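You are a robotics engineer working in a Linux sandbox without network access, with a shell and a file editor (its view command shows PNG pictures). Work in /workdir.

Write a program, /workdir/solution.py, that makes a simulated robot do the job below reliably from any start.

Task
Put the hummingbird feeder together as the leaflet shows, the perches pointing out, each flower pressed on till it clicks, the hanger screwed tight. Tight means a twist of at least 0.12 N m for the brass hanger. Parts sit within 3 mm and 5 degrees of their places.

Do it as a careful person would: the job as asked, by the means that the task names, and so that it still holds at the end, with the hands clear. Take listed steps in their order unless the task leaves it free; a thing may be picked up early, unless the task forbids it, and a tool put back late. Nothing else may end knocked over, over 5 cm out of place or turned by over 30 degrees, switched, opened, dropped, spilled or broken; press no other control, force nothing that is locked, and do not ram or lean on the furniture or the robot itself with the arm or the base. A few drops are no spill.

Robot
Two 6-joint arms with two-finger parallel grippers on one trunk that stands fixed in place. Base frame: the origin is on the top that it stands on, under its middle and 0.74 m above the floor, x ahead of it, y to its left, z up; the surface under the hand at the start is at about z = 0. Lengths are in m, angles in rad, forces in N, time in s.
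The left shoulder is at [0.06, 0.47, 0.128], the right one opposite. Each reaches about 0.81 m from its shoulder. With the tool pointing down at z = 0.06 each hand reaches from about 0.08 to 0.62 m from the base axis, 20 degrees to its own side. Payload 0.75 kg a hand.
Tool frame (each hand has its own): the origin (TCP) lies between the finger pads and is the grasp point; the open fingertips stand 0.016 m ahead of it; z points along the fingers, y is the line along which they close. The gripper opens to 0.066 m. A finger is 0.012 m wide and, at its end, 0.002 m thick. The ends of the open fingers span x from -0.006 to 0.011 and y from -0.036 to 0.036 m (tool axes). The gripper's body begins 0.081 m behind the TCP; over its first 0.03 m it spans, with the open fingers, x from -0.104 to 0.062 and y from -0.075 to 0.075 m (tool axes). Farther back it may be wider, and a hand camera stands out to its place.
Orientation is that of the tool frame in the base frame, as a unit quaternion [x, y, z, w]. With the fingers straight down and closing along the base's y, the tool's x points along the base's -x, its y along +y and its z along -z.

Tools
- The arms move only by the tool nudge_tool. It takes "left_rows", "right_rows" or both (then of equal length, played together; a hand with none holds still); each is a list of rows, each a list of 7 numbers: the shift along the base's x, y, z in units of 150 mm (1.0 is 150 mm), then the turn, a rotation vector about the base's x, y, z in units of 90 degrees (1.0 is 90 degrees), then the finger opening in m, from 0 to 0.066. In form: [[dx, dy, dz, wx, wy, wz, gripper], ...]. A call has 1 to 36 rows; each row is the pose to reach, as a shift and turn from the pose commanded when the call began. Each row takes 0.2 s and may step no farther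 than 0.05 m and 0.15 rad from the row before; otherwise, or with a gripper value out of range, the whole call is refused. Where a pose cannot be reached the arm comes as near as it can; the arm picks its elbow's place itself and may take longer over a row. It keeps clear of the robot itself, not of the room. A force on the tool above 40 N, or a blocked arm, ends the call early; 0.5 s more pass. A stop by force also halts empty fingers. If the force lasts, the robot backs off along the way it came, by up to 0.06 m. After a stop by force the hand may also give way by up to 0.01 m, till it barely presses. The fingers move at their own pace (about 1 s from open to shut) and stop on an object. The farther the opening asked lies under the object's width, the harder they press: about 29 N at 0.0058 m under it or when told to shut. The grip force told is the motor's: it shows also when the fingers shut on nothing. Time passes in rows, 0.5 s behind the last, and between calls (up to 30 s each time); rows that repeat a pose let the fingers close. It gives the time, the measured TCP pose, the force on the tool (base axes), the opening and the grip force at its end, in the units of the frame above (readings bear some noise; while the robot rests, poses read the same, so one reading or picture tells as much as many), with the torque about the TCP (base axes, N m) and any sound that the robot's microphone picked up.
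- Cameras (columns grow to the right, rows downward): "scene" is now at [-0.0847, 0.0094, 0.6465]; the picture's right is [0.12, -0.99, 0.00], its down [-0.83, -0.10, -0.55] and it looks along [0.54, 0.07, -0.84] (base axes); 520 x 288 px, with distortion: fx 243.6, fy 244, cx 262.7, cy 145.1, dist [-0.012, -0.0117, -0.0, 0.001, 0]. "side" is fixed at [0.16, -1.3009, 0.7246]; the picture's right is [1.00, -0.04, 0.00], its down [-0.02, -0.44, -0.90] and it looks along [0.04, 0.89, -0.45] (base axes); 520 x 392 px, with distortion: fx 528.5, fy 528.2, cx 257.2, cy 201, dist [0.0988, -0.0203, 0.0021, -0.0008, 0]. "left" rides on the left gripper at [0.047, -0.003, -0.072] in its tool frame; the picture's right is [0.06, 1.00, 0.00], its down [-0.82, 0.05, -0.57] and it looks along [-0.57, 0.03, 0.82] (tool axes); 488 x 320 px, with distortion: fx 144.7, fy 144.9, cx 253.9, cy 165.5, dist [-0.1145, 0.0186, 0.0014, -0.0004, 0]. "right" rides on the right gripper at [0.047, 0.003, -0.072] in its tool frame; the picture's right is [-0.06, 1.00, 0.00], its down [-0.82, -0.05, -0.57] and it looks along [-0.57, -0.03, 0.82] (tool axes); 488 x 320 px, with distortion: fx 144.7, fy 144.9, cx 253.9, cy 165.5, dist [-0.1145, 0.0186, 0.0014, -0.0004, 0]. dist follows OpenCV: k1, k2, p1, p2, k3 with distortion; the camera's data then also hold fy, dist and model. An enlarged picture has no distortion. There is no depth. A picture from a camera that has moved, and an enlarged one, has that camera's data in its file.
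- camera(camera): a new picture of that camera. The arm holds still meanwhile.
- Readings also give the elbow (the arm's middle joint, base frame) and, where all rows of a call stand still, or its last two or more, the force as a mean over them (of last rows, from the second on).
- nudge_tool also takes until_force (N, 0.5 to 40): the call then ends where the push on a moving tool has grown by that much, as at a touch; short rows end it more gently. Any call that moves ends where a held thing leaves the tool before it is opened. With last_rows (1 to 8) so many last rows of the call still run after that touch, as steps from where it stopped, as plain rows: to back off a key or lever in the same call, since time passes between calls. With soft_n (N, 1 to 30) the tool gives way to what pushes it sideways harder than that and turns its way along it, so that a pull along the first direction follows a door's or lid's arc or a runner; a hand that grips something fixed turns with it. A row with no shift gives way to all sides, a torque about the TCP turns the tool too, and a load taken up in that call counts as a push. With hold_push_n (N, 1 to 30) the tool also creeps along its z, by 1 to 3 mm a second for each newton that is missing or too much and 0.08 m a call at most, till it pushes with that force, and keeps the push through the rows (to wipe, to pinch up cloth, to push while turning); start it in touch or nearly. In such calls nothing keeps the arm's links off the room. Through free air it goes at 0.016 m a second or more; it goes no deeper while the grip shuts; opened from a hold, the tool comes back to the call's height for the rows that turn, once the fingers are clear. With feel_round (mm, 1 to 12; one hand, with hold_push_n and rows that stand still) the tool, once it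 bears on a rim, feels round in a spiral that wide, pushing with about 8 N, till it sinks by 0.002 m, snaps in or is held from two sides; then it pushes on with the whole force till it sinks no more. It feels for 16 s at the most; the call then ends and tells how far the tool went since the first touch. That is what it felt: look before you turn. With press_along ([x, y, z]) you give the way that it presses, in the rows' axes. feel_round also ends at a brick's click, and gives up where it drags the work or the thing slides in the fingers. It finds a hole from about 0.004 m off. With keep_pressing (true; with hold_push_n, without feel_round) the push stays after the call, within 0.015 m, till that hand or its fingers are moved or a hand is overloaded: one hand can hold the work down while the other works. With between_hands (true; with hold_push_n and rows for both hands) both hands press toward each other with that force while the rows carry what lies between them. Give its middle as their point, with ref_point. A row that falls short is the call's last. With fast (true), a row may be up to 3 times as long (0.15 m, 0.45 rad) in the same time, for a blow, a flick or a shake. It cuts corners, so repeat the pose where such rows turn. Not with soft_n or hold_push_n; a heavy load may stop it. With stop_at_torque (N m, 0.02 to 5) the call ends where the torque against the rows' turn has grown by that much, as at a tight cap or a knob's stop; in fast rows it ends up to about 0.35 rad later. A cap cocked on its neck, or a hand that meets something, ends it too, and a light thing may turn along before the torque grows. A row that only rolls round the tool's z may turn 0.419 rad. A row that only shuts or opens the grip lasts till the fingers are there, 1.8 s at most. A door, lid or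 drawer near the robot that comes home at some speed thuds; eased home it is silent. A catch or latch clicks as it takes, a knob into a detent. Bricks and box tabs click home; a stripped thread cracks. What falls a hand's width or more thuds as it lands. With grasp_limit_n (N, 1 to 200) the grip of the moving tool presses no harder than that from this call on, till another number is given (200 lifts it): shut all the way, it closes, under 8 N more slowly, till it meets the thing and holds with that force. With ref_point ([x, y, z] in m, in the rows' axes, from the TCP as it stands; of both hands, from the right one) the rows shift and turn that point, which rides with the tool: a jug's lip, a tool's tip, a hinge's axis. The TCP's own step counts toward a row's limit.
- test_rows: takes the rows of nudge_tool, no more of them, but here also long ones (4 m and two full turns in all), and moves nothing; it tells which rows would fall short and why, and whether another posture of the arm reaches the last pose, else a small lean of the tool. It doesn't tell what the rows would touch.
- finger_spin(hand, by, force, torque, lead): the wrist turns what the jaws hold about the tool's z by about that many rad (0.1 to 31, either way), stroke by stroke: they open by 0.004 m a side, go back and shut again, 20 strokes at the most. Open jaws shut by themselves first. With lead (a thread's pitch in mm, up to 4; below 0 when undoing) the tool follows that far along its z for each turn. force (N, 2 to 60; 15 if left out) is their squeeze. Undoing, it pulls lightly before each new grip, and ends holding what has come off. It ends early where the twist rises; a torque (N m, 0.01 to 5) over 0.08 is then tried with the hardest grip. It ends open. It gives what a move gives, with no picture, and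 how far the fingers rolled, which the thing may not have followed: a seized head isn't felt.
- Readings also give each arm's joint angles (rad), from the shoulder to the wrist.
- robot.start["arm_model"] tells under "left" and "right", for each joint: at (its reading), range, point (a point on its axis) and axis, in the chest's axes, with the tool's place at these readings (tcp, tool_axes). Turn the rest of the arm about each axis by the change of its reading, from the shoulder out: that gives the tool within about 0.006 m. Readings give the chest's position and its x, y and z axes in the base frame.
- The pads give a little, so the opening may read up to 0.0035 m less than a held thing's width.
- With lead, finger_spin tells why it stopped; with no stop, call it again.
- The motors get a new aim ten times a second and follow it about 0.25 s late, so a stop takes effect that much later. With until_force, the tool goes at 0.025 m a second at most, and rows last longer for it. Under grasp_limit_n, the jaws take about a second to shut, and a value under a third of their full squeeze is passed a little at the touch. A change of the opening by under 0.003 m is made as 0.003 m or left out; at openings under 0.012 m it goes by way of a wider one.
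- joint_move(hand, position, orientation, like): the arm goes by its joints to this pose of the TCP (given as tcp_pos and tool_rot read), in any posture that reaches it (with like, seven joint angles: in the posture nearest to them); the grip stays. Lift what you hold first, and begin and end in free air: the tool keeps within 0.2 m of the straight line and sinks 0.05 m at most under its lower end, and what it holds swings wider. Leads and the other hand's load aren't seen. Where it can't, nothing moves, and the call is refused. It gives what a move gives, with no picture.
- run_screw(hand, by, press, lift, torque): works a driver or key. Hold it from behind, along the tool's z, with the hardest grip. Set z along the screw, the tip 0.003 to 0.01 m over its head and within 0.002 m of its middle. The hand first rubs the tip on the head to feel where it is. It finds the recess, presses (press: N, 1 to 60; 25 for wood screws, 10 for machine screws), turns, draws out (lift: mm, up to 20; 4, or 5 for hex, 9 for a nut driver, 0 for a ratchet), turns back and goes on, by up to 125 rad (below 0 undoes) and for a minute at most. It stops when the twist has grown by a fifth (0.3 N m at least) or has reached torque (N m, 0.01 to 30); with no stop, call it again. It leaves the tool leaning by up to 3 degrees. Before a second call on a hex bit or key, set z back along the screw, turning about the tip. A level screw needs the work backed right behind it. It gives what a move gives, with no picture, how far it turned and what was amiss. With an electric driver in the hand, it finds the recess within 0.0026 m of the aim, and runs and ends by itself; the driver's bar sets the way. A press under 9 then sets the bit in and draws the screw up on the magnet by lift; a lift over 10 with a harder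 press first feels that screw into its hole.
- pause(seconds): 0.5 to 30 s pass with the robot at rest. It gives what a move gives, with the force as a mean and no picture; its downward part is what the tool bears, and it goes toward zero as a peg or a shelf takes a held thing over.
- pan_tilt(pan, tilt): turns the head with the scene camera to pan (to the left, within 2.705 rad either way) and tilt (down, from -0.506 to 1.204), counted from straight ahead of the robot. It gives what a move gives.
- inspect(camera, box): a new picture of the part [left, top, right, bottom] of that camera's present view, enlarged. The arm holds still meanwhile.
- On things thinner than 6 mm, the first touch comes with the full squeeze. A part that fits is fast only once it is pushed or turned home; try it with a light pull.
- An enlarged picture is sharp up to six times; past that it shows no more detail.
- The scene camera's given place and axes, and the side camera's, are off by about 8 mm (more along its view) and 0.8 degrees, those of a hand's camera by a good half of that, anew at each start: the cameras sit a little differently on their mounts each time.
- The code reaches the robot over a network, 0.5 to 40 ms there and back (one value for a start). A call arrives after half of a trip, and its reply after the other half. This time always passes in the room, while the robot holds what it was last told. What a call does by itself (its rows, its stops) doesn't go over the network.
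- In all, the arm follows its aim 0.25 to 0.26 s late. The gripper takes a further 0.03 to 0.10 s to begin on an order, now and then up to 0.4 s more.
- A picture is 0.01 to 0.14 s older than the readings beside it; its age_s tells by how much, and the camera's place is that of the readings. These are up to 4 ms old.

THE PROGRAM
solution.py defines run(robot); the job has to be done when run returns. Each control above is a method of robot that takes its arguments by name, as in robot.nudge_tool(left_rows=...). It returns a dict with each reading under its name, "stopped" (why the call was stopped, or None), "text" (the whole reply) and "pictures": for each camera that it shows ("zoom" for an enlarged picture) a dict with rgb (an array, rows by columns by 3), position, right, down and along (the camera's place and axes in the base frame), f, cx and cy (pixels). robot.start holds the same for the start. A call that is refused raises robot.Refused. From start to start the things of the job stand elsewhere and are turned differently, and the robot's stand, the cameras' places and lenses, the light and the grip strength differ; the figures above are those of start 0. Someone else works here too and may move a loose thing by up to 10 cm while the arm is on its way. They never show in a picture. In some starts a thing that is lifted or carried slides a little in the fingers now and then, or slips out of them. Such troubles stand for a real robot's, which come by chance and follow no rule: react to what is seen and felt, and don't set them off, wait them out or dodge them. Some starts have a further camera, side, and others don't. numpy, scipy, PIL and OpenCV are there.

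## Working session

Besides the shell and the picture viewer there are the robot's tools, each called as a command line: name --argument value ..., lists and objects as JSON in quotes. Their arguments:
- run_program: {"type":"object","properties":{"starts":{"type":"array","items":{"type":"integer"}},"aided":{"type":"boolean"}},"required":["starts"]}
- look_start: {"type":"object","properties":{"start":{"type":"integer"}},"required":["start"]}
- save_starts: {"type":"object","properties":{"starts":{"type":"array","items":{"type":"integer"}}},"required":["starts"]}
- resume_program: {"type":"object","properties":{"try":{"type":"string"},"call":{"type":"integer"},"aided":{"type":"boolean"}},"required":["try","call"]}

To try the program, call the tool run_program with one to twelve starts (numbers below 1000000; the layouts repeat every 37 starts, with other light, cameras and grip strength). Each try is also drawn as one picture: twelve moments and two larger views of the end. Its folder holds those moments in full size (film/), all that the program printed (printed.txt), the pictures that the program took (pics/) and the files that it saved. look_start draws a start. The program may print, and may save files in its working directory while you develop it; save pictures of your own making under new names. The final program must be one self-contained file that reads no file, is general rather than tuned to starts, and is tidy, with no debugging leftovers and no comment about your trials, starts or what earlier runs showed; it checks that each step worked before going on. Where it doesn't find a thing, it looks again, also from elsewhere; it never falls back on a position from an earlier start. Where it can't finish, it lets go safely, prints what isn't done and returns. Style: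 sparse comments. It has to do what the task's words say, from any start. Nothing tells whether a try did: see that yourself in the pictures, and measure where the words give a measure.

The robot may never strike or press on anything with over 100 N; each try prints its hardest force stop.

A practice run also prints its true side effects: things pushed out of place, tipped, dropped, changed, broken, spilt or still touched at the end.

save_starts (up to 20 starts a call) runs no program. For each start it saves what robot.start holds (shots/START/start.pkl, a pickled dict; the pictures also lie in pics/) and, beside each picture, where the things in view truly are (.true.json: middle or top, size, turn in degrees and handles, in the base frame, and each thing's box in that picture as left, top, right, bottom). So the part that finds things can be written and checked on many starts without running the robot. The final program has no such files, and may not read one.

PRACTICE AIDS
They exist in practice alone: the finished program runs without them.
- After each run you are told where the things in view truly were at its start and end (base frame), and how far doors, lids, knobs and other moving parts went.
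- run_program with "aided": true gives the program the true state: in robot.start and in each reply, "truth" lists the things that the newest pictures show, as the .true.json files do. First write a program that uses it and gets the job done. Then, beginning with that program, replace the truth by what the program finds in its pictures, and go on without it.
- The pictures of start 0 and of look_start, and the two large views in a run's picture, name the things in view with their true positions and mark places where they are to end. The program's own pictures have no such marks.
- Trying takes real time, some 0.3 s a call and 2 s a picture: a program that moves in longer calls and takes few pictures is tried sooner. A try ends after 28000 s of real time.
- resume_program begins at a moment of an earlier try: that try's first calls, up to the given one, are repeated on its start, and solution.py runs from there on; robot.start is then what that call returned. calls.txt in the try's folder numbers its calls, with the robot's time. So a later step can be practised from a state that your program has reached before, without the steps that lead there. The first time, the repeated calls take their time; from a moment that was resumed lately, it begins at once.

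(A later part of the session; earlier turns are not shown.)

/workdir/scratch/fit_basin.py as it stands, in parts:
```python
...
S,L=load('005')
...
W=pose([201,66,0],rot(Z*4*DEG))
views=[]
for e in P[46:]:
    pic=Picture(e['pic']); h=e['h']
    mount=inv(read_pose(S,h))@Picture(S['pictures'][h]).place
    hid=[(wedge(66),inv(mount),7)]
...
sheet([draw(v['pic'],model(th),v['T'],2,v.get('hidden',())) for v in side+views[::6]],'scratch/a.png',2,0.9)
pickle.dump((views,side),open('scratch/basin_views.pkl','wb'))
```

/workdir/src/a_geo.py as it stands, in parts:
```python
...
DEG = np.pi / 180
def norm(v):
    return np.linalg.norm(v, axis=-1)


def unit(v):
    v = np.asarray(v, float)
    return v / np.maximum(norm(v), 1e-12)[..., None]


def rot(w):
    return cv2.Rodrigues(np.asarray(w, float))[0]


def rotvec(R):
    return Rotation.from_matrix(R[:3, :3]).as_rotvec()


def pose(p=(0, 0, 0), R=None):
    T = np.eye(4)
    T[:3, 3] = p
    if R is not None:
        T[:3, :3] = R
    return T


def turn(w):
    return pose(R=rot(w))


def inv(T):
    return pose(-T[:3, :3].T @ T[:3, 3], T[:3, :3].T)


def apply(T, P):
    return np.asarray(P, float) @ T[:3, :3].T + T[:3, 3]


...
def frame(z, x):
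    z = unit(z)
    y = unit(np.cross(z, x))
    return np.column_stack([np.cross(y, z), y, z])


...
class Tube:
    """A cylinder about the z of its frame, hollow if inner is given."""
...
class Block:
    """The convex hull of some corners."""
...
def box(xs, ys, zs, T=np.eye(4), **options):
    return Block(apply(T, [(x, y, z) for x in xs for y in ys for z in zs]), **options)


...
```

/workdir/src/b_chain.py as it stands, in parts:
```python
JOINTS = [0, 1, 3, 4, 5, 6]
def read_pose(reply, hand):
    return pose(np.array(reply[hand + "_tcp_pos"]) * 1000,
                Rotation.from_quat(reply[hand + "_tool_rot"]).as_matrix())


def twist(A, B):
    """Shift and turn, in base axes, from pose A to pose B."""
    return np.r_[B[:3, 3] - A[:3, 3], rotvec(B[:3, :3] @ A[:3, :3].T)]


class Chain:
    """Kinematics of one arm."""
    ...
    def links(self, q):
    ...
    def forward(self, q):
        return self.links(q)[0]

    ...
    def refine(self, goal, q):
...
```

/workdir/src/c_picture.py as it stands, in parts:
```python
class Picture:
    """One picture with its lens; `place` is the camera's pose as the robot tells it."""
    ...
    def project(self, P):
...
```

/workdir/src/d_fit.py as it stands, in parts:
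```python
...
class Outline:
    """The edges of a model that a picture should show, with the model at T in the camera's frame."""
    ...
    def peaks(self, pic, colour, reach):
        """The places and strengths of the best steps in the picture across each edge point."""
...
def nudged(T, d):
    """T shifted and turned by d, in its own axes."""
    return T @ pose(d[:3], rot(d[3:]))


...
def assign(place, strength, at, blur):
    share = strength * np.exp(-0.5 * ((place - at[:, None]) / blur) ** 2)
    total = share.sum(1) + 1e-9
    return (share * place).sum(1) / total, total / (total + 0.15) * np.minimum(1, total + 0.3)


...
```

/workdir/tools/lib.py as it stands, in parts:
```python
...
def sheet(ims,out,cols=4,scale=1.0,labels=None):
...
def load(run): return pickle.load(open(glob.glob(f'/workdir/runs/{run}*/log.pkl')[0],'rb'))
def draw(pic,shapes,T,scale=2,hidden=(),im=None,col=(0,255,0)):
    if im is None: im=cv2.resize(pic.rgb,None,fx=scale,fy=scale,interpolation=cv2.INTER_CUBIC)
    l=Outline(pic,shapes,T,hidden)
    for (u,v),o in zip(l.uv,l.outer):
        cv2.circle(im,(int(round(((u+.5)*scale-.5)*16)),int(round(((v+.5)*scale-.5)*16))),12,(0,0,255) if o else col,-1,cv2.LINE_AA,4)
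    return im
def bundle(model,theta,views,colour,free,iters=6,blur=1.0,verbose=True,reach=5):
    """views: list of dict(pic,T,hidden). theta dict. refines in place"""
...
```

View /workdir/scratch/a.png

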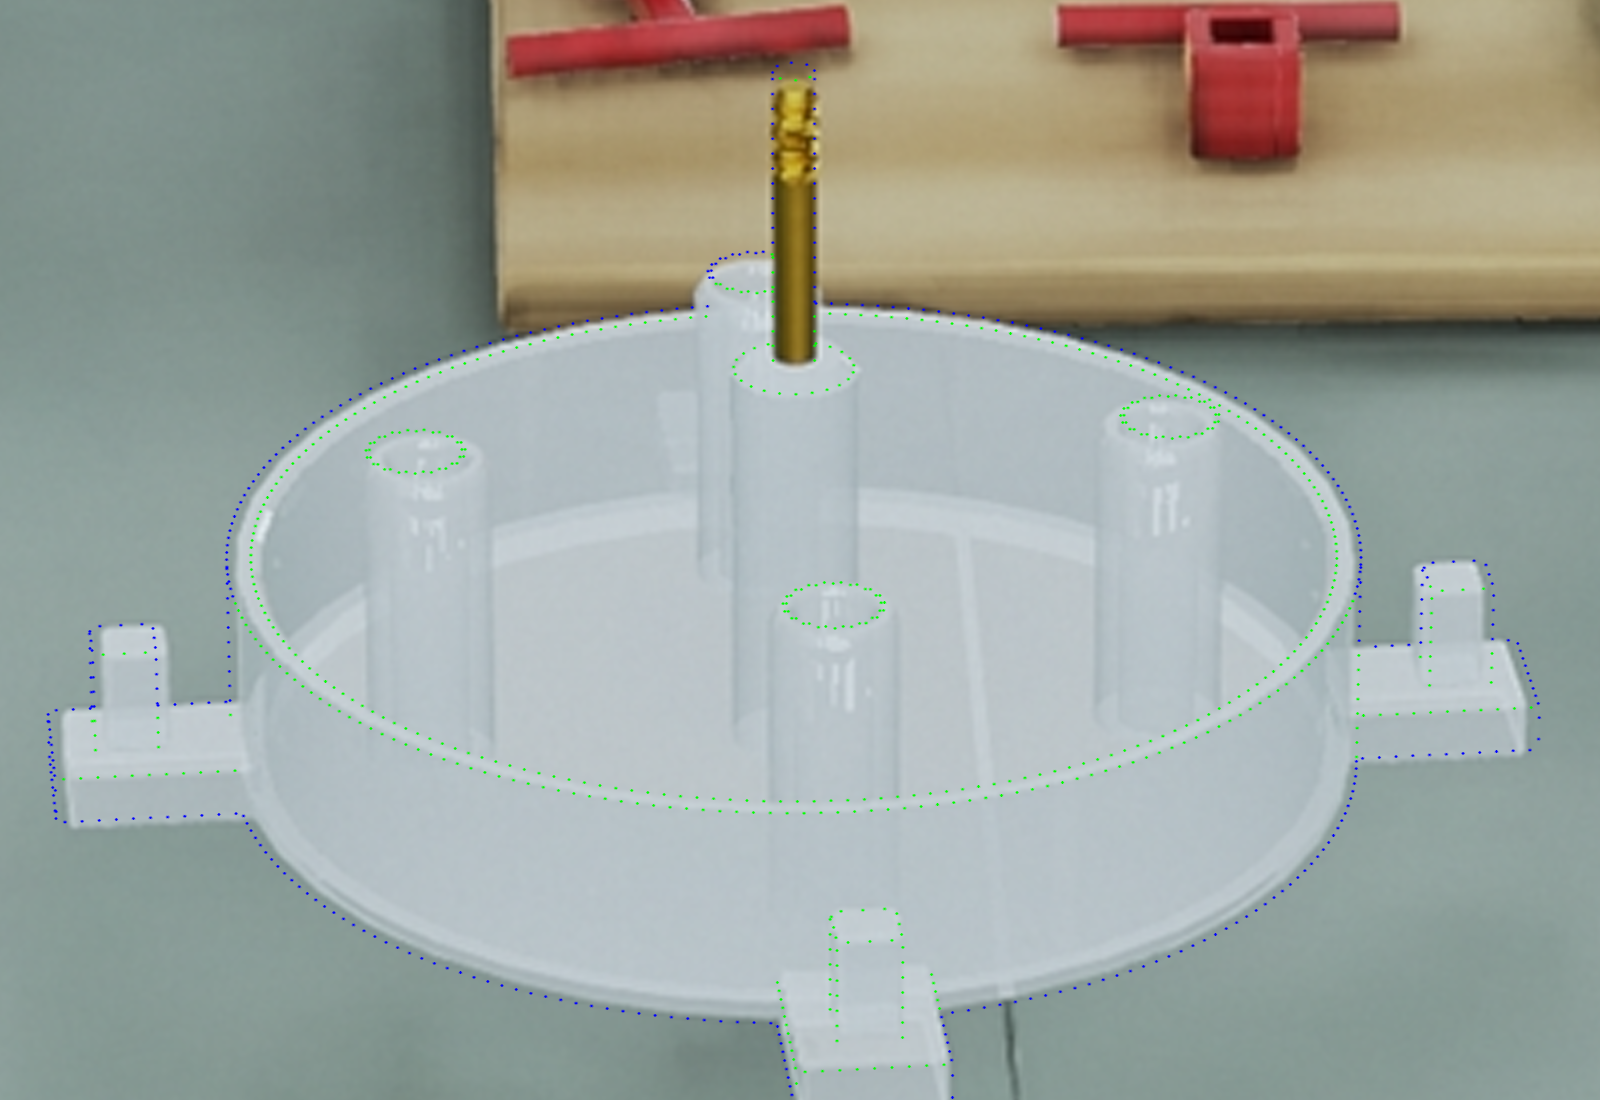

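```bash
cd /workdir; cat > scratch/fit_basin2.py <<'EOF'
src=open('/workdir/scratch/fit_basin.py').read()
exec(src[:src.index('views=[]')])
views,side=pickle.load(open('scratch/basin_views.pkl','rb'))
def model(t):
    s=[Tube(t['R'],t['H']-1,t['H'],t['Ri'],drawn='tT'),Tube(t['Rb'],0,t['H']-1,65,drawn='b'),Tube(65,0,3,drawn=''),Tube(t['cr'],3,t['ch'],drawn='s'),Tube(t['rr'],t['ch'],t['top'],drawn='ts')]
    for k in range(4):
        T=turn(Z*k*np.pi/2)
        s+=[box((66,t['L']),(-t['w'],t['w']),(t['l0'],t['lh']),T),box((t['pc']-t['pw'],t['pc']+t['pw']),(-t['pw'],t['pw']),(t['lh'],t['ph']),T),
            Tube(t['tr'],3,t['th']-2,at=apply(T,[t['tc'],0,0]),drawn='s'),Tube(t['ti'],30,t['th'],at=apply(T,[t['tc'],0,0]),drawn='t')]
    return s
th=dict(R=69.5,Ri=66.8,Rb=67.5,H=29,cr=7.5,ch=53,rr=2.6,top=93,L=91,w=9.2,l0=0,lh=7,pc=82,pw=3.9,ph=20,tr=7.5,ti=5.7,th=44,tc=46)
free=[k for k in th if k not in ('L','l0')]
views=[v for k,v in enumerate(views) if k not in (13,14)]
for v in views: v['T'],s=fit(v['pic'],model(th),'white',v['T'],6,hidden=v['hidden'])
bundle(model,th,views+side+[dict(v) for v in side*3],'white',free,iters=10)
for v in side: print(twist(W,v['pic'].place@v['T']))
pickle.dump(views,open('scratch/basin_views2.pkl','wb'))
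for v in views:
    e=v['e'];h=e['h']
    true=W@inv(v['T'])
    t=twist(v['pic'].place,true)
    C=Chain(S,h); mount=inv(read_pose(S,h))@Picture(S['pictures'][h]).place
    q=np.array(e['r'][h+'_joint angles'])[JOINTS]
    q1=C.refine(v['pic'].place@inv(mount),q); q2=C.refine(true@inv(mount),q)
    print(h[0],t[:3],t[3:]/DEG,q,(q2-q1)/DEG)
im=draw(side[0]['pic'],model(th),side[0]['T'],4)
Image.fromarray(im[200:1400,150:1750]).resize((1200,900)).save('scratch/a.png')
EOF
time python3 scratch/fit_basin2.py
```

```text
rms 0.4 R=69.25(0.01) Ri=66.14(0.01) Rb=68.76(0.02) H=28.54(0.02) cr=7.96(0.02) ch=53.00(0.50) rr=2.52(0.01) top=91.86(0.06) w=9.07(0.01) lh=6.28(0.03) pc=82.05(0.02) pw=3.85(0.01) ph=20.25(0.04) tr=8.04(0.01) ti=5.37(0.02) th=43.95(0.04) tc=45.45(0.01)
[-3.5  -9.87 29.21  0.    0.    0.  ]
[-4.98 -0.19  9.39  0.   -0.01  0.  ]
l [-2.98  4.02 -6.98] [ 0.63 -1.49  1.93] [ 1.31  0.82  0.62 -0.22  2.03 -2.42] [ 0.5  -1.21  3.94 -0.57 -1.93  3.03]
l [-2.04 -0.16 -9.49] [-0.16 -0.59  1.47] [ 1.48 -0.01  1.84 -0.49  1.14 -1.64] [ 0.61  0.93  0.98 -1.35 -0.83  3.22]
l [-5.22 -0.62 -7.13] [ 0.97 -1.2   1.76] [ 1.2   0.33  1.4  -0.07  1.5  -1.71] [ 1.02  0.6   0.76 -1.21 -0.65  3.06]
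l [-5.15 -3.9  -6.11] [1.4  0.44 1.41] [ 0.79 -0.04  1.93  0.42  1.12 -1.91] [ 1.47  0.74  0.24 -1.09 -0.87  3.15]
l [-2.76 -4.02 -8.81] [ 0.66 -1.5   1.81] [ 1.35  0.32  1.27 -0.24  1.75 -0.84] [ 0.59  1.32  0.08 -1.07 -0.45  2.69]
l [-3.38 -5.46 -4.77] [ 2.05 -0.21  1.33] [ 0.85  0.25  1.66  0.42  1.42 -1.04] [ 1.12  1.17 -0.58 -1.05 -0.37  2.95]
l [-0.58 -5.48 -7.84] [ 1.56 -1.29  1.67] [ 1.18  0.35  1.38  0.05  1.63 -0.23] [ 0.5   1.68 -0.82 -1.26  0.02  2.45]
l [ 1.18 -5.77 -7.68] [ 1.69 -0.39  1.58] [ 1.06  0.08  1.77  0.25  1.28 -0.04] [ 0.46  1.77 -0.71 -1.22 -0.31  2.37]
l [ 4.03 -4.76 -8.03] [ 1.03 -0.66  1.72] [ 1.32 -0.04  1.88 -0.03  1.15  0.68] [-0.2   1.63 -0.37 -1.22 -0.35  1.9 ]
l [ 5.1  -3.14 -8.47] [ 1.19 -0.44  1.64] [1.26 0.02 1.85 0.08 1.11 0.94] [-0.37  1.42 -0.18 -1.06 -0.34  1.6 ]
l [  4.86   0.83 -10.01] [ 1.21 -1.44  1.85] [1.3  0.72 0.71 0.05 2.07 1.42] [-0.32 -0.24  2.19 -1.22 -1.22  1.43]
l [ 7.04  0.66 -9.01] [ 0.83 -0.28  1.68] [ 1.41  0.07  1.74 -0.12  1.15  1.92] [-0.77  0.63  0.82 -0.65 -0.56  1.17]
l [  1.76   3.59 -10.81] [ 1.7  -0.71  1.73] [1.08 0.63 0.84 0.34 1.91 1.99] [-0.09 -1.    3.46 -1.23 -1.72  1.06]
r [-3.73  9.67 -8.39] [ 0.43 -4.57 -3.31] [ 1.43  0.69  0.79 -0.06  1.58  1.91] [ 1.79  1.55 -1.54 -4.88 -0.51  4.75]
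r [-5.23 10.94 -8.95] [ 1.37 -4.94 -3.59] [ 1.53  0.79  0.58 -0.19  1.8   1.59] [ 1.81  2.46 -3.13 -4.94  0.22  4.42]
r [-7.22 10.5  -3.59] [ 1.75 -2.37 -0.55] [ 1.59  0.14  1.82 -0.41  0.81  1.55] [ 1.91  1.55 -1.15 -4.97 -0.45  5.26]
r [-7.75 11.18 -8.55] [ 2.07 -5.14 -2.54] [ 1.58  0.7   0.84 -0.31  1.71  0.89] [ 1.86  2.2  -2.51 -4.71 -0.08  4.57]
r [-9.6  10.77 -7.86] [-1.34 -4.93 -3.66] [1.25 0.79 0.67 0.15 1.8  0.25] [ 1.97  1.99 -2.74 -4.53  0.02  5.18]
r [-7.84  8.96 -4.95] [-0.88 -4.03 -2.66] [ 1.24  0.34  1.33  0.1   1.37 -0.18] [ 2.27  1.11 -0.87 -4.7  -0.98  5.38]
r [-9.98  8.3  -3.93] [-0.42 -4.76 -3.07] [ 1.3   0.67  0.89 -0.03  1.64 -0.47] [ 2.05  1.59 -1.79 -4.48 -0.18  5.07]
r [-9.21  5.79 -3.3 ] [-1.98 -4.06 -3.39] [ 1.1   0.62  0.9   0.2   1.66 -1.04] [ 2.09  0.65 -0.23 -4.35 -1.2   5.17]
r [-7.1   2.85 -3.07] [-2.14 -3.46 -3.19] [ 1.07  0.58  0.98  0.23  1.49 -1.85] [ 2.01  0.34  0.3  -4.51 -1.28  5.07]
real	0m21.698s
user	0m21.731s
sys	0m0.160s
```

View /workdir/scratch/a.png

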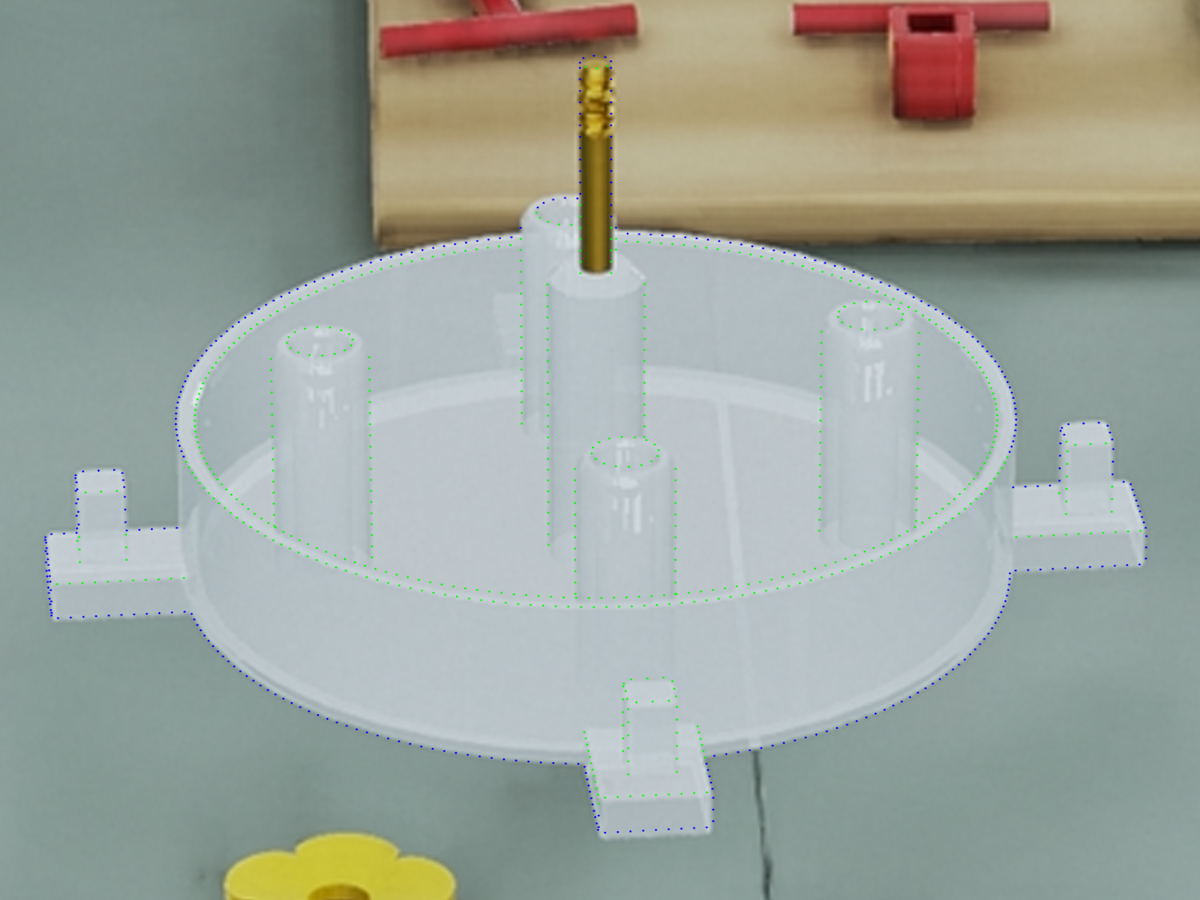

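```bash
cd /workdir; cat > scratch/fit_basin3.py <<'EOF'
src=open('/workdir/scratch/fit_basin2.py').read()
exec(src[:src.index('free=')])
from scipy.optimize import least_squares
def model(t):
    s=[Tube(t['R'],t['H']-1,t['H'],t['Ri'],drawn='tT'),Tube(t['Rb'],t['b0'],t['H']-1,65,drawn='b'),Tube(65,1,3,drawn=''),Tube(t['cr'],3,t['ch'],drawn='s'),Tube(t['rr'],t['ch'],t['top'],drawn='ts')]
    for k in range(4):
        T=turn(Z*k*np.pi/2)
        s+=[box((66,t['L']),(-t['w'],t['w']),(t['l0'],t['lh']),T),box((t['pc']-t['pw'],t['pc']+t['pw']),(-t['pw'],t['pw']),(t['lh'],t['ph']),T),
            Tube(t['tr'],3,t['th']-2,at=apply(T,[t['tc'],0,0]),drawn='s'),Tube(t['ti'],30,t['th'],at=apply(T,[t['tc'],0,0]),drawn='t')]
    return s
th=dict(R=70,Ri=67,Rb=69.5,H=30,cr=8,ch=54,rr=2.5,top=94,L=92,w=9.1,l0=1,b0=1,lh=7.5,pc=83,pw=3.9,ph=21.5,tr=8,ti=5.4,th=45.5,tc=46)
views=pickle.load(open('scratch/basin_views2.pkl','rb'))
for v in views+side: v['T']=nudged(v['T'],np.r_[0,0,-1,0,0,0]); v['T'][:3,3]*=1.01
for v in views: v['T'],s=fit(v['pic'],model(th),'white',v['T'],6,hidden=v['hidden'])
bundle(model,th,views+side+[dict(v) for v in side*2],'white',[k for k in th if k not in ('pc','H','ch')],iters=8)
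pickle.dump(views,open('scratch/basin_views3.pkl','wb'))
EOF
python3 scratch/fit_basin3.py
cat > scratch/fit_arm.py <<'EOF'
exec(open('/workdir/tools/lib.py').read())
from scipy.optimize import least_squares
S,L=load('005')
views=pickle.load(open('scratch/basin_views3.pkl','rb'))
W=pose([201,66,0],rot(Z*4*DEG))
for h in ('left','right'):
    C=Chain(S,h); V=[v for v in views if v['e']['h']==h]
    Q=[np.array(v['e']['r'][h+'_joint angles'])[JOINTS] for v in V]
    mount=np.mean([inv(C.forward(q))@v['pic'].place for q,v in zip(Q,V)],0); mount[:3,:3]=frame(mount[:3,2],mount[:3,0])
    print(mount)
    Q=[C.refine(v['pic'].place@inv(mount),q) for q,v in zip(Q,V)]
    def torque(q):
        T,p,a=C.links(q)
        cs=[(p[1]+p[2])/2,(p[2]+p[4])/2,p[4],apply(T,[-10,0,-90])]; ms=[1.4,1.0,0.5,0.9]; first=[1,2,3,5]
        return np.array([sum(m*9.81*np.dot(np.cross(c-p[j],-Z),a[j])/1000 for c,m,f in zip(cs,ms,first) if f>=j) for j in range(6)])
    TQ=[torque(q) for q in Q]
    for mode in (0,1):
        def res(x,raw=False):
            out=[]
            for q,v,tq in zip(Q,V,TQ):
                cam=nudged(C.forward(q+x[:6]*DEG+mode*x[12:18]*DEG*tq)@mount,np.r_[x[6:9],x[9:12]*DEG])
                e=inv(v['T'])@inv(cam)@W
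                out.append(np.r_[e[:3,3],rotvec(e)/DEG*2])
            if raw: return np.array(out)
            return np.r_[np.ravel(out),x[:6]*0.05,x[6:9]*0.05,x[9:12]*0.5,x[12:]*0.2]
        x=least_squares(res,np.zeros(18)).x
        print(h,'offs',x[:6],'mount',x[6:12],'sag',x[12:]); r=res(x,True); print(r.std(0))
    print(r.T)
EOF
python3 scratch/fit_arm.py
```

```text
rms 0.38 R=70.05(0.02) Ri=66.92(0.02) Rb=69.79(0.02) cr=8.06(0.02) rr=2.54(0.01) top=94.02(0.06) L=92.06(0.02) w=9.08(0.01) l0=0.55(0.03) b0=1.69(0.03) lh=7.52(0.03) pw=3.88(0.01) ph=21.66(0.04) tr=8.14(0.01) ti=5.45(0.02) th=45.60(0.03) tc=45.99(0.02)
[[  0.06  -0.82  -0.57  47.46]
 [  1.     0.05   0.03  -2.79]
 [ -0.    -0.58   0.82 -72.23]
 [  0.     0.     0.     1.  ]]
left offs [ 0.12  0.37  0.05 -0.87  0.23  2.01] mount [-0.04  2.84  3.95  0.14  0.16  0.09] sag [0. 0. 0. 0. 0. 0.]
[0.17 0.35 0.42 0.25 0.24 0.09]
left offs [ 0.18  0.57 -2.85 -0.95  0.32  2.08] mount [-0.08  2.74  3.8   0.11  0.15  0.08] sag [ 0.   -0.01  0.51 -0.14 -0.12  0.55]
[0.19 0.21 0.2  0.22 0.24 0.07]
[[ 0.28 -0.14  0.06  0.26 -0.25 -0.33  0.02  0.01 -0.02  0.25 -0.03  0.13 -0.22]
 [-0.07  0.24 -0.08 -0.48  0.11  0.22  0.11 -0.15 -0.11 -0.08  0.06  0.29 -0.28]
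 [-0.28 -0.24  0.13  0.21 -0.08 -0.    0.29 -0.03 -0.03  0.17 -0.16 -0.18  0.38]
 [ 0.43  0.19  0.32  0.17  0.21  0.29  0.26  0.27  0.03  0.08 -0.17  0.19 -0.43]
 [ 0.09  0.24 -0.36 -0.15  0.   -0.21 -0.32 -0.37 -0.39 -0.32 -0.19  0.26 -0.55]
 [-0.02 -0.04  0.03 -0.03 -0.04  0.06  0.05  0.12  0.12  0.12 -0.13  0.01 -0.03]]
[[ -0.06  -0.82  -0.57  47.62]
 [  1.    -0.05  -0.04   3.3 ]
 [  0.    -0.58   0.82 -71.81]
 [  0.     0.     0.     1.  ]]
right offs [ 1.65  0.87 -0.42 -4.25 -1.08  4.69] mount [ 2.72  2.35 -2.81 -0.15 -0.15 -0.07] sag [0. 0. 0. 0. 0. 0.]
[0.34 0.23 0.63 0.25 0.31 0.09]
right offs [ 1.7   1.62  3.04 -4.34 -0.9   4.74] mount [ 2.54  2.25 -3.15 -0.11 -0.09 -0.03] sag [-0.   -0.04 -0.68 -0.27  0.66  0.05]
[0.26 0.25 0.47 0.23 0.24 0.09]
[[-0.05  0.01  0.05 -0.01  0.45 -0.33  0.39 -0.35 -0.18]
 [-0.06  0.39  0.18 -0.44  0.21 -0.19 -0.05  0.3  -0.02]
 [-0.66 -0.34 -0.32 -0.63  0.61  0.37  0.11  0.47  0.41]
 [-0.05 -0.09  0.22 -0.38 -0.01 -0.11 -0.59 -0.14 -0.43]
 [-0.73 -0.52 -0.37  0.02 -0.3  -0.49 -0.04 -0.26 -0.62]
 [ 0.01  0.09 -0.04 -0.06 -0.26 -0.   -0.1  -0.05 -0.14]]
```

```bash
cd /workdir
cat > scratch/t1.py <<'EOF'
exec(open('/workdir/tools/lib.py').read())
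S,L=load('005')
P=[e for e in L if 'pic' in e]
def grid(im,s,step=20):
    im=cv2.resize((255*(im/255.)**0.55).astype(np.uint8),None,fx=s,fy=s,interpolation=cv2.INTER_CUBIC)
    for x in range(0,im.shape[1]//s,step):
        for y in range(0,im.shape[0]//s,step):
            cv2.circle(im,(x*s+s//2,y*s+s//2),2 if x%100==0 and y%100==0 else 1,(255,0,0) if x%100==0 or y%100==0 else (0,255,255),-1)
    return im
print([P[k]['r'][P[k]['h']+'_finger_gap'] for k in range(30,46)])
sheet([grid(P[k]['pic']['rgb'],2) for k in (31,35,30,34)],'scratch/a.png',2,1)
EOF
python3 scratch/t1.py
```

```text
[0.066, 0.066, 0.044, 0.044, 0.0219, 0.0219, 0.008, 0.008, 0.066, 0.066, 0.044, 0.044, 0.0219, 0.0219, 0.008, 0.008]
```

View /workdir/scratch/a.png

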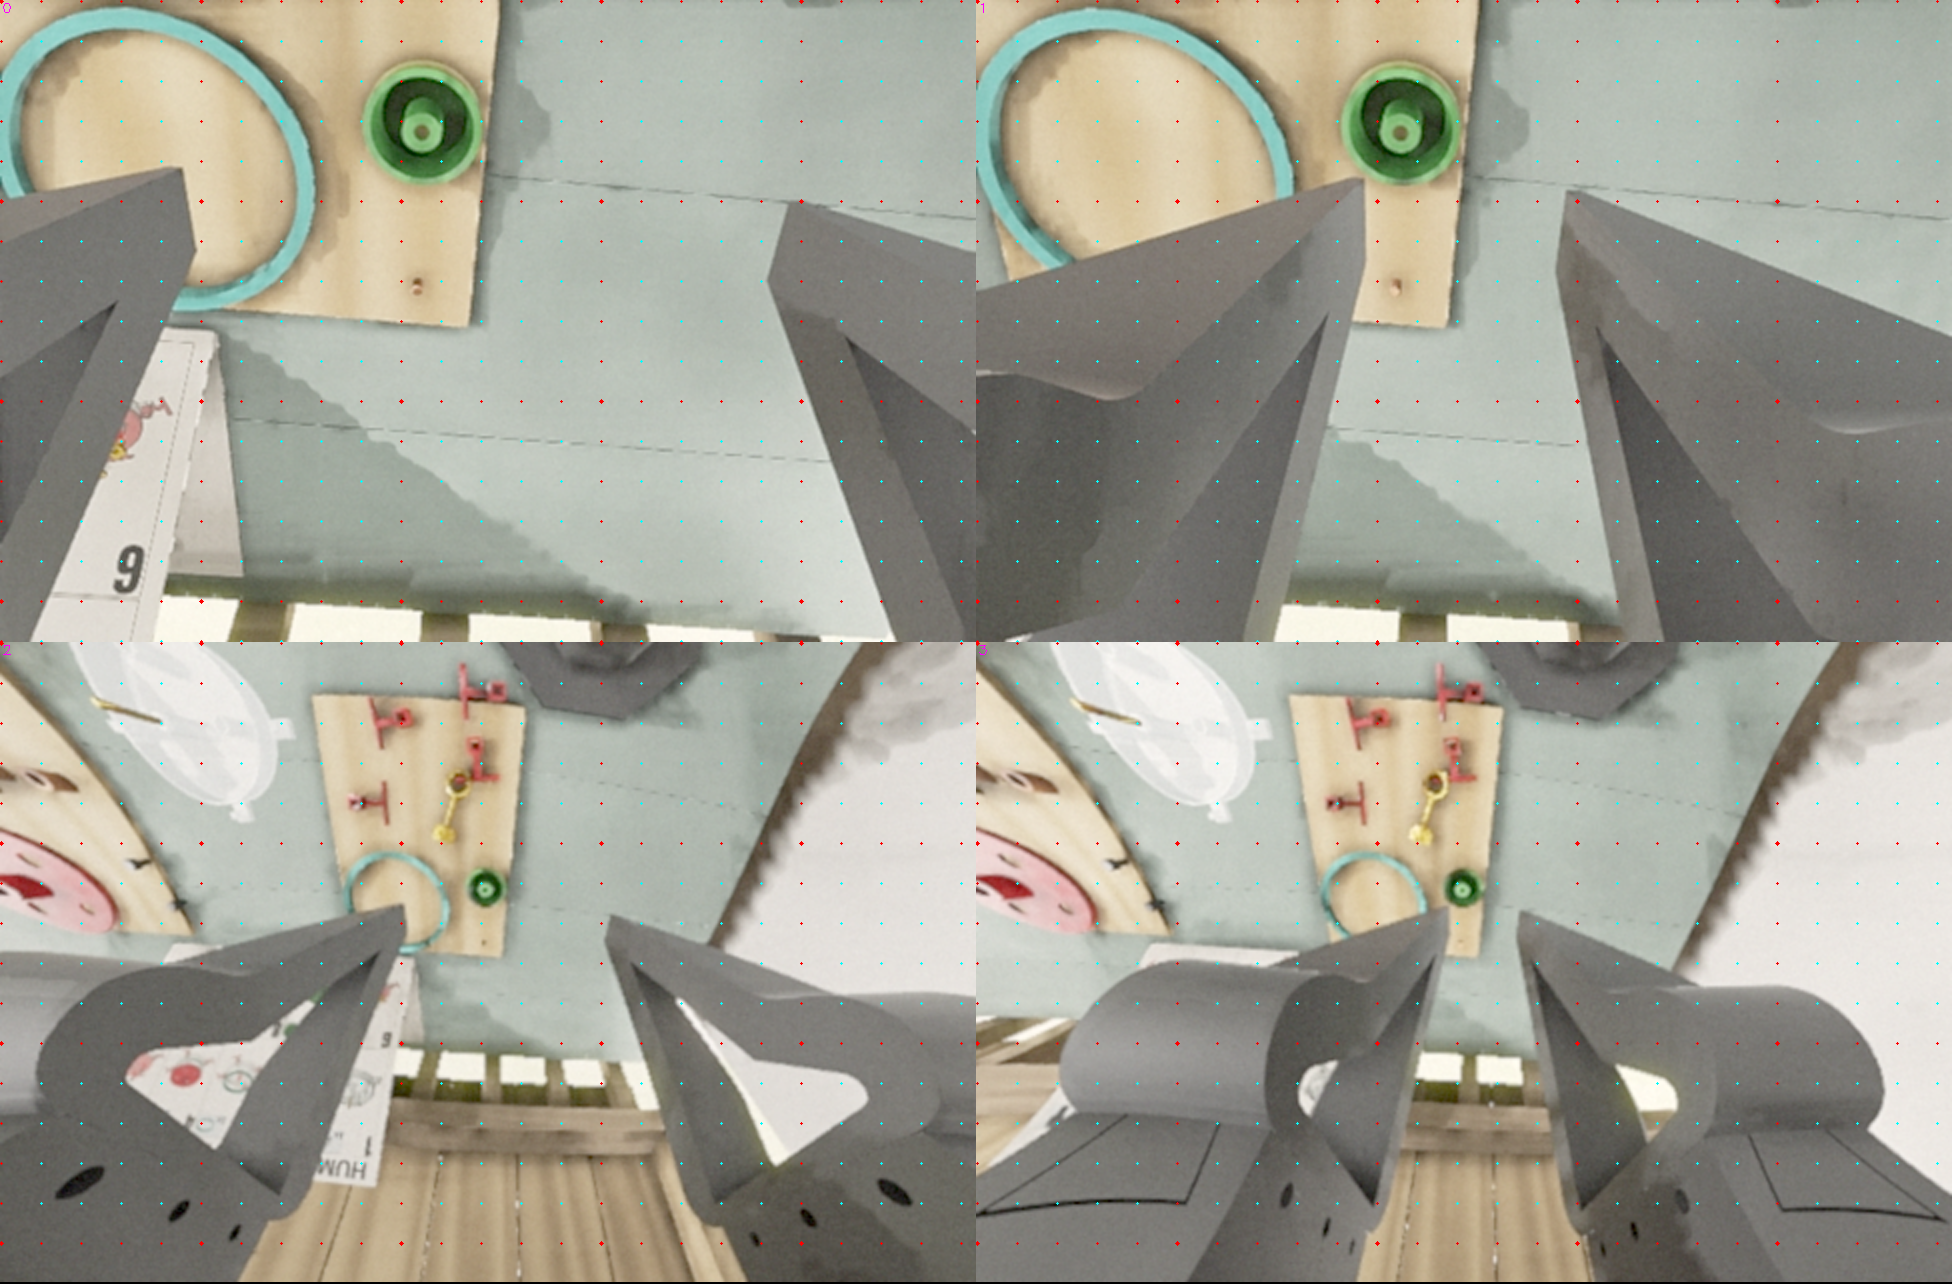

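```bash
cd /workdir; cat > scratch/fit_fing.py <<'EOF'
exec(open('/workdir/tools/lib.py').read())
from scipy.optimize import least_squares
S,L=load('005')
P=[e for e in L if 'pic' in e]
M0={h:inv(read_pose(S,h))@Picture(S['pictures'][h]).place for h in ('left','right')}
M0['left'][:3,3]=[47.46,-2.79,-72.23]; M0['right'][:3,3]=[47.62,3.3,-71.81]
M={'left':nudged(M0['left'],np.r_[-0.04,2.84,3.95,np.array([.14,.16,.09])*DEG]),'right':nudged(M0['right'],np.r_[2.72,2.35,-2.81,np.array([-.15,-.15,-.07])*DEG])}
def tri(obs):
    def r(x): return np.concatenate([Picture(P[k]['pic']).project(apply(inv(M['left']),[[x[0],s*(g/2+x[1]),x[2]]]))[0]-(np.array(uv)/2-.25) for k,g,s,uv in obs])
    o=least_squares(r,[0,0,0]); return o.x,np.abs(o.fun).max()
if __name__=='__main__':
  print('A',tri([(31,66,-1,(181,168)),(31,66,1,(789,202)),(35,22,-1,(388,178)),(35,22,1,(590,190))]))
  print('B',tri([(31,66,-1,(197,250)),(31,66,1,(768,280)),(35,22,-1,(389,262)),(35,22,1,(580,270))]))
  print('apex',tri([(31,66,-1,(117,303)),(31,66,1,(846,336)),(35,22,-1,(353,313)),(35,22,1,(621,326))]))
  print('cut bottom',tri([(30,66,-1,(282,1195-642)),(30,66,1,(713,1200-642)),(34,22,-1,(1374-976,1205-642)),(34,22,1,(1583-976,1209-642))]))
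  print('far corner',tri([(30,66,-1,(300,1205-642)),(30,66,1,(698,1212-642)),(34,22,-1,(1383-976,1218-642)),(34,22,1,(1570-976,1221-642))]))
  print('near knee',tri([(30,66,-1,(255,972-642)),(30,66,1,(770,996-642)),(34,22,-1,(1368-976,978-642)),(34,22,1,(1596-976,985-642))]))
  def model(t,g):
    out=[]
    for s in (-1,1):
        c=[(t['xa'],0+t['y0'],t['z']),(t['xb'],t['y0'],t['z']),(t['xa'],t['y0']+t['t'],t['z']),(t['xb'],t['y0']+t['t'],t['z']),
           (t['xc'],t['y1'],-25),(t['xd'],t['y1'],-25),(t['xc'],t['y2'],-25),(t['xd'],t['y2'],-25)]
        out.append(Block([(x,s*(g/2+y),z) for x,y,z in c],lines=[(0,1),(0,2),(0,4),(2,6),(1,5)]))
    return out
  th=dict(xa=6,xb=-6,y0=0,t=2,z=16,xc=17,xd=-17,y1=0.5,y2=17)
  sheet([draw(Picture(P[k]['pic']),model(th,g),inv(M[P[k]['h']]),2) for k,g in ((31,66),(35,22),(39,66),(45,8))],'scratch/a.png',2,0.8)
EOF
python3 scratch/fit_fing.py
```

```text
A (array([ 7.95, -0.  , 14.96]), np.float64(0.6628260506517734))
B (array([-1.98,  0.02, 15.14]), np.float64(0.7151857082808419))
apex (array([ 1.66,  1.77, -2.81]), np.float64(0.9260667861276204))
cut bottom (array([-19.04,   7.86, -55.68]), np.float64(1.2316411275447763))
far corner (array([-24.62,   6.91, -56.16]), np.float64(1.8256450482013236))
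near knee (array([ 19.9 ,   4.55, -39.93]), np.float64(4.741632313749733))
```

View /workdir/scratch/a.png

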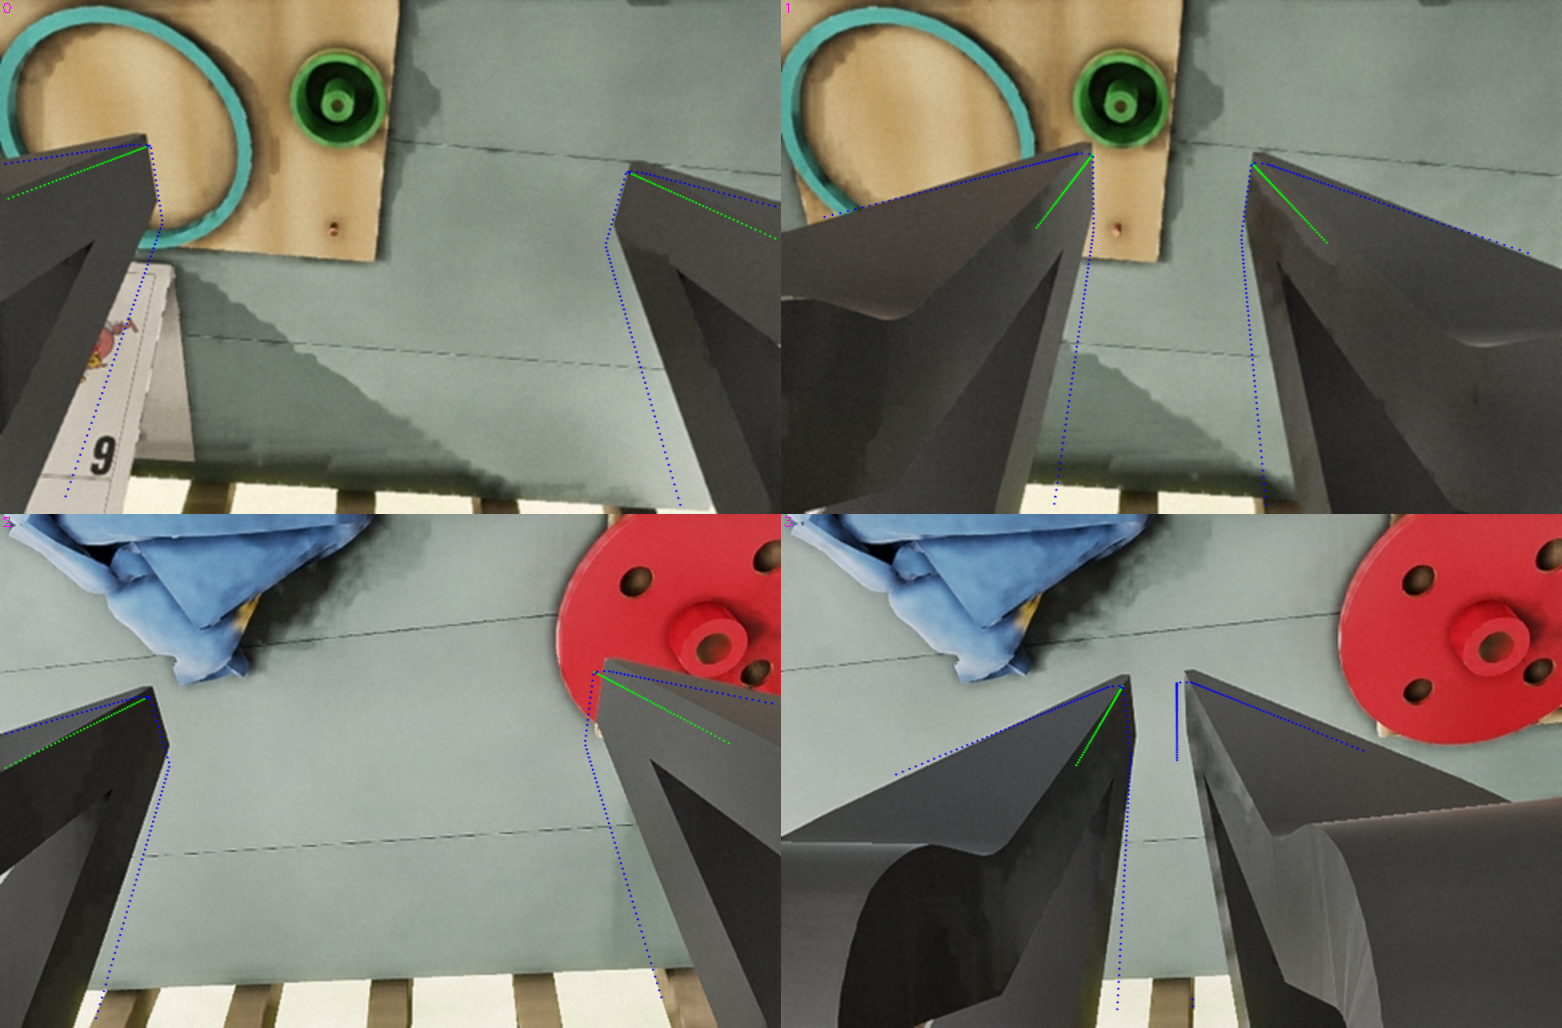

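```bash
cd /workdir; cat > scratch/fit_fing2.py <<'EOF'
__name__='x'
exec(open('/workdir/scratch/fit_fing.py').read())
def model(t,g):
    out=[]
    for s in (-1,1):
        c=[(t['xa'],t['y0'],t['z']),(t['xb'],t['y0'],t['z']),(t['xa'],t['y0']+t['t'],t['z']),(t['xb'],t['y0']+t['t'],t['z']),
           (t['xc'],t['y1'],-25),(t['xd'],t['y1'],-25),(t['xc'],t['y2'],-25),(t['xd'],t['y2'],-25)]
        out.append(Block([(x,s*(g/2+y),z) for x,y,z in c],lines=[(0,1),(0,2),(0,4),(2,6),(1,5)]))
    return out
th=dict(xa=8,xb=-2,y0=0,t=2,z=15.2,xc=17,xd=-14.5,y1=4,y2=17)
keys=list(th)
V=[(Picture(P[k]['pic']),P[k]['h'],P[k]['r'][P[k]['h']+'_finger_gap']*1000) for k in range(31,46,2)]
x=np.r_[[th[k] for k in keys],np.zeros(12)]
def un(x):
    t=dict(zip(keys,x)); n=len(keys)
    return t,{h:nudged(M[h],np.r_[x[n+6*i:n+6*i+3],x[n+6*i+3:n+6*i+6]*DEG]) for i,h in enumerate(('left','right'))}
for it,blur in enumerate((4,3,2,1.5,1,1,1)):
    t,m=un(x); obs=[]
    for pic,h,g in V:
        l=Outline(pic,model(t,g),inv(m[h])); pl,st=l.peaks(pic,'dark',10)
        goal,w=assign(pl,st,np.zeros(len(pl)),blur); w=w*np.where(l.outer,1,0.3)*((l.P[:,2]>-15)|(l.P[:,0]<0))
        cs=np.vstack([b.corners for b in model(t,g)])
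        best=[]
        for p in l.P:
            o=8*(p[1]>0)
            cand=[(norm(np.cross(p-cs[o+i],unit(cs[o+j]-cs[o+i]))),o+i,o+j,norm(p-cs[o+i])/norm(cs[o+j]-cs[o+i])) for i,j in [(0,1),(0,2),(0,4),(2,6),(1,5)]]
            best.append(min(cand)[1:])
        obs.append((l,goal,w,np.array(best)))
    def res(x):
        t,m=un(x); out=[]
        for (pic,h,g),(l,goal,w,b) in zip(V,obs):
            cs=np.vstack([k.corners for k in model(t,g)])
            Pp=cs[b[:,0].astype(int)]*(1-b[:,2:])+cs[b[:,1].astype(int)]*b[:,2:]
            out.append(np.sqrt(w)*(((pic.project(apply(inv(m[h]),Pp))-l.uv)*l.normal).sum(1)-goal))
        n=len(keys)
        return np.r_[np.concatenate(out),x[n:]*np.tile([1,1,.5,4,4,4],2)]
    o=least_squares(res,x); x=o.x
    print(np.sqrt(np.mean(o.fun**2)).round(3),{k:round(v,2) for k,v in zip(keys,x.tolist())},x[len(keys):])
t,m=un(x)
for h in m: e=inv(M0[h])@m[h]; print(h,e[:3,3],rotvec(e)/DEG)
sheet([draw(pic,model(t,g),inv(m[h]),2) for pic,h,g in V[::2]],'scratch/a.png',2,0.7)
EOF
python3 scratch/fit_fing2.py
```

```text
0.624 {'xa': 7.7, 'xb': -2.69, 'y0': 0.03, 't': 1.06, 'z': 15.81, 'xc': 15.86, 'xd': -17.05, 'y1': 4.24, 'y2': 19.32} [ 0.32 -0.31  0.42 -0.27 -0.22  0.07 -0.11  0.13  0.78 -0.02 -0.54  0.25]
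0.333 {'xa': 8.22, 'xb': -2.08, 'y0': -0.01, 't': 1.0, 'z': 15.06, 'xc': 15.76, 'xd': -16.43, 'y1': 4.01, 'y2': 20.0} [ 0.1  -0.13 -0.28 -0.13 -0.08  0.11 -1.25  0.32 -0.23  0.04  0.    0.29]
0.254 {'xa': 8.1, 'xb': -2.09, 'y0': -0.03, 't': 1.25, 'z': 15.39, 'xc': 15.73, 'xd': -16.59, 'y1': 4.0, 'y2': 20.12} [-0.01 -0.18  0.12 -0.04 -0.01  0.11 -1.36  0.24  0.14  0.09  0.07  0.27]
0.228 {'xa': 8.08, 'xb': -2.04, 'y0': -0.04, 't': 1.42, 'z': 15.35, 'xc': 15.76, 'xd': -16.62, 'y1': 4.01, 'y2': 20.03} [-0.05 -0.17  0.13 -0.02  0.02  0.11 -1.38  0.23  0.12  0.08  0.08  0.26]
0.203 {'xa': 8.06, 'xb': -2.03, 'y0': -0.05, 't': 1.48, 'z': 15.31, 'xc': 15.77, 'xd': -16.61, 'y1': 4.01, 'y2': 20.0} [-0.07 -0.16  0.12 -0.02  0.03  0.12 -1.35  0.22  0.1   0.07  0.06  0.26]
0.202 {'xa': 8.06, 'xb': -2.02, 'y0': -0.05, 't': 1.51, 'z': 15.3, 'xc': 15.77, 'xd': -16.6, 'y1': 4.01, 'y2': 19.99} [-0.07 -0.16  0.11 -0.02  0.03  0.12 -1.35  0.22  0.09  0.07  0.06  0.26]
0.201 {'xa': 8.06, 'xb': -2.02, 'y0': -0.05, 't': 1.51, 'z': 15.29, 'xc': 15.77, 'xd': -16.6, 'y1': 4.01, 'y2': 19.99} [-0.07 -0.16  0.11 -0.02  0.03  0.12 -1.35  0.22  0.09  0.07  0.06  0.26]
left [-0.11  2.68  4.06] [0.12 0.19 0.21]
right [ 1.37  2.57 -2.72] [-0.08 -0.09  0.19]
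```

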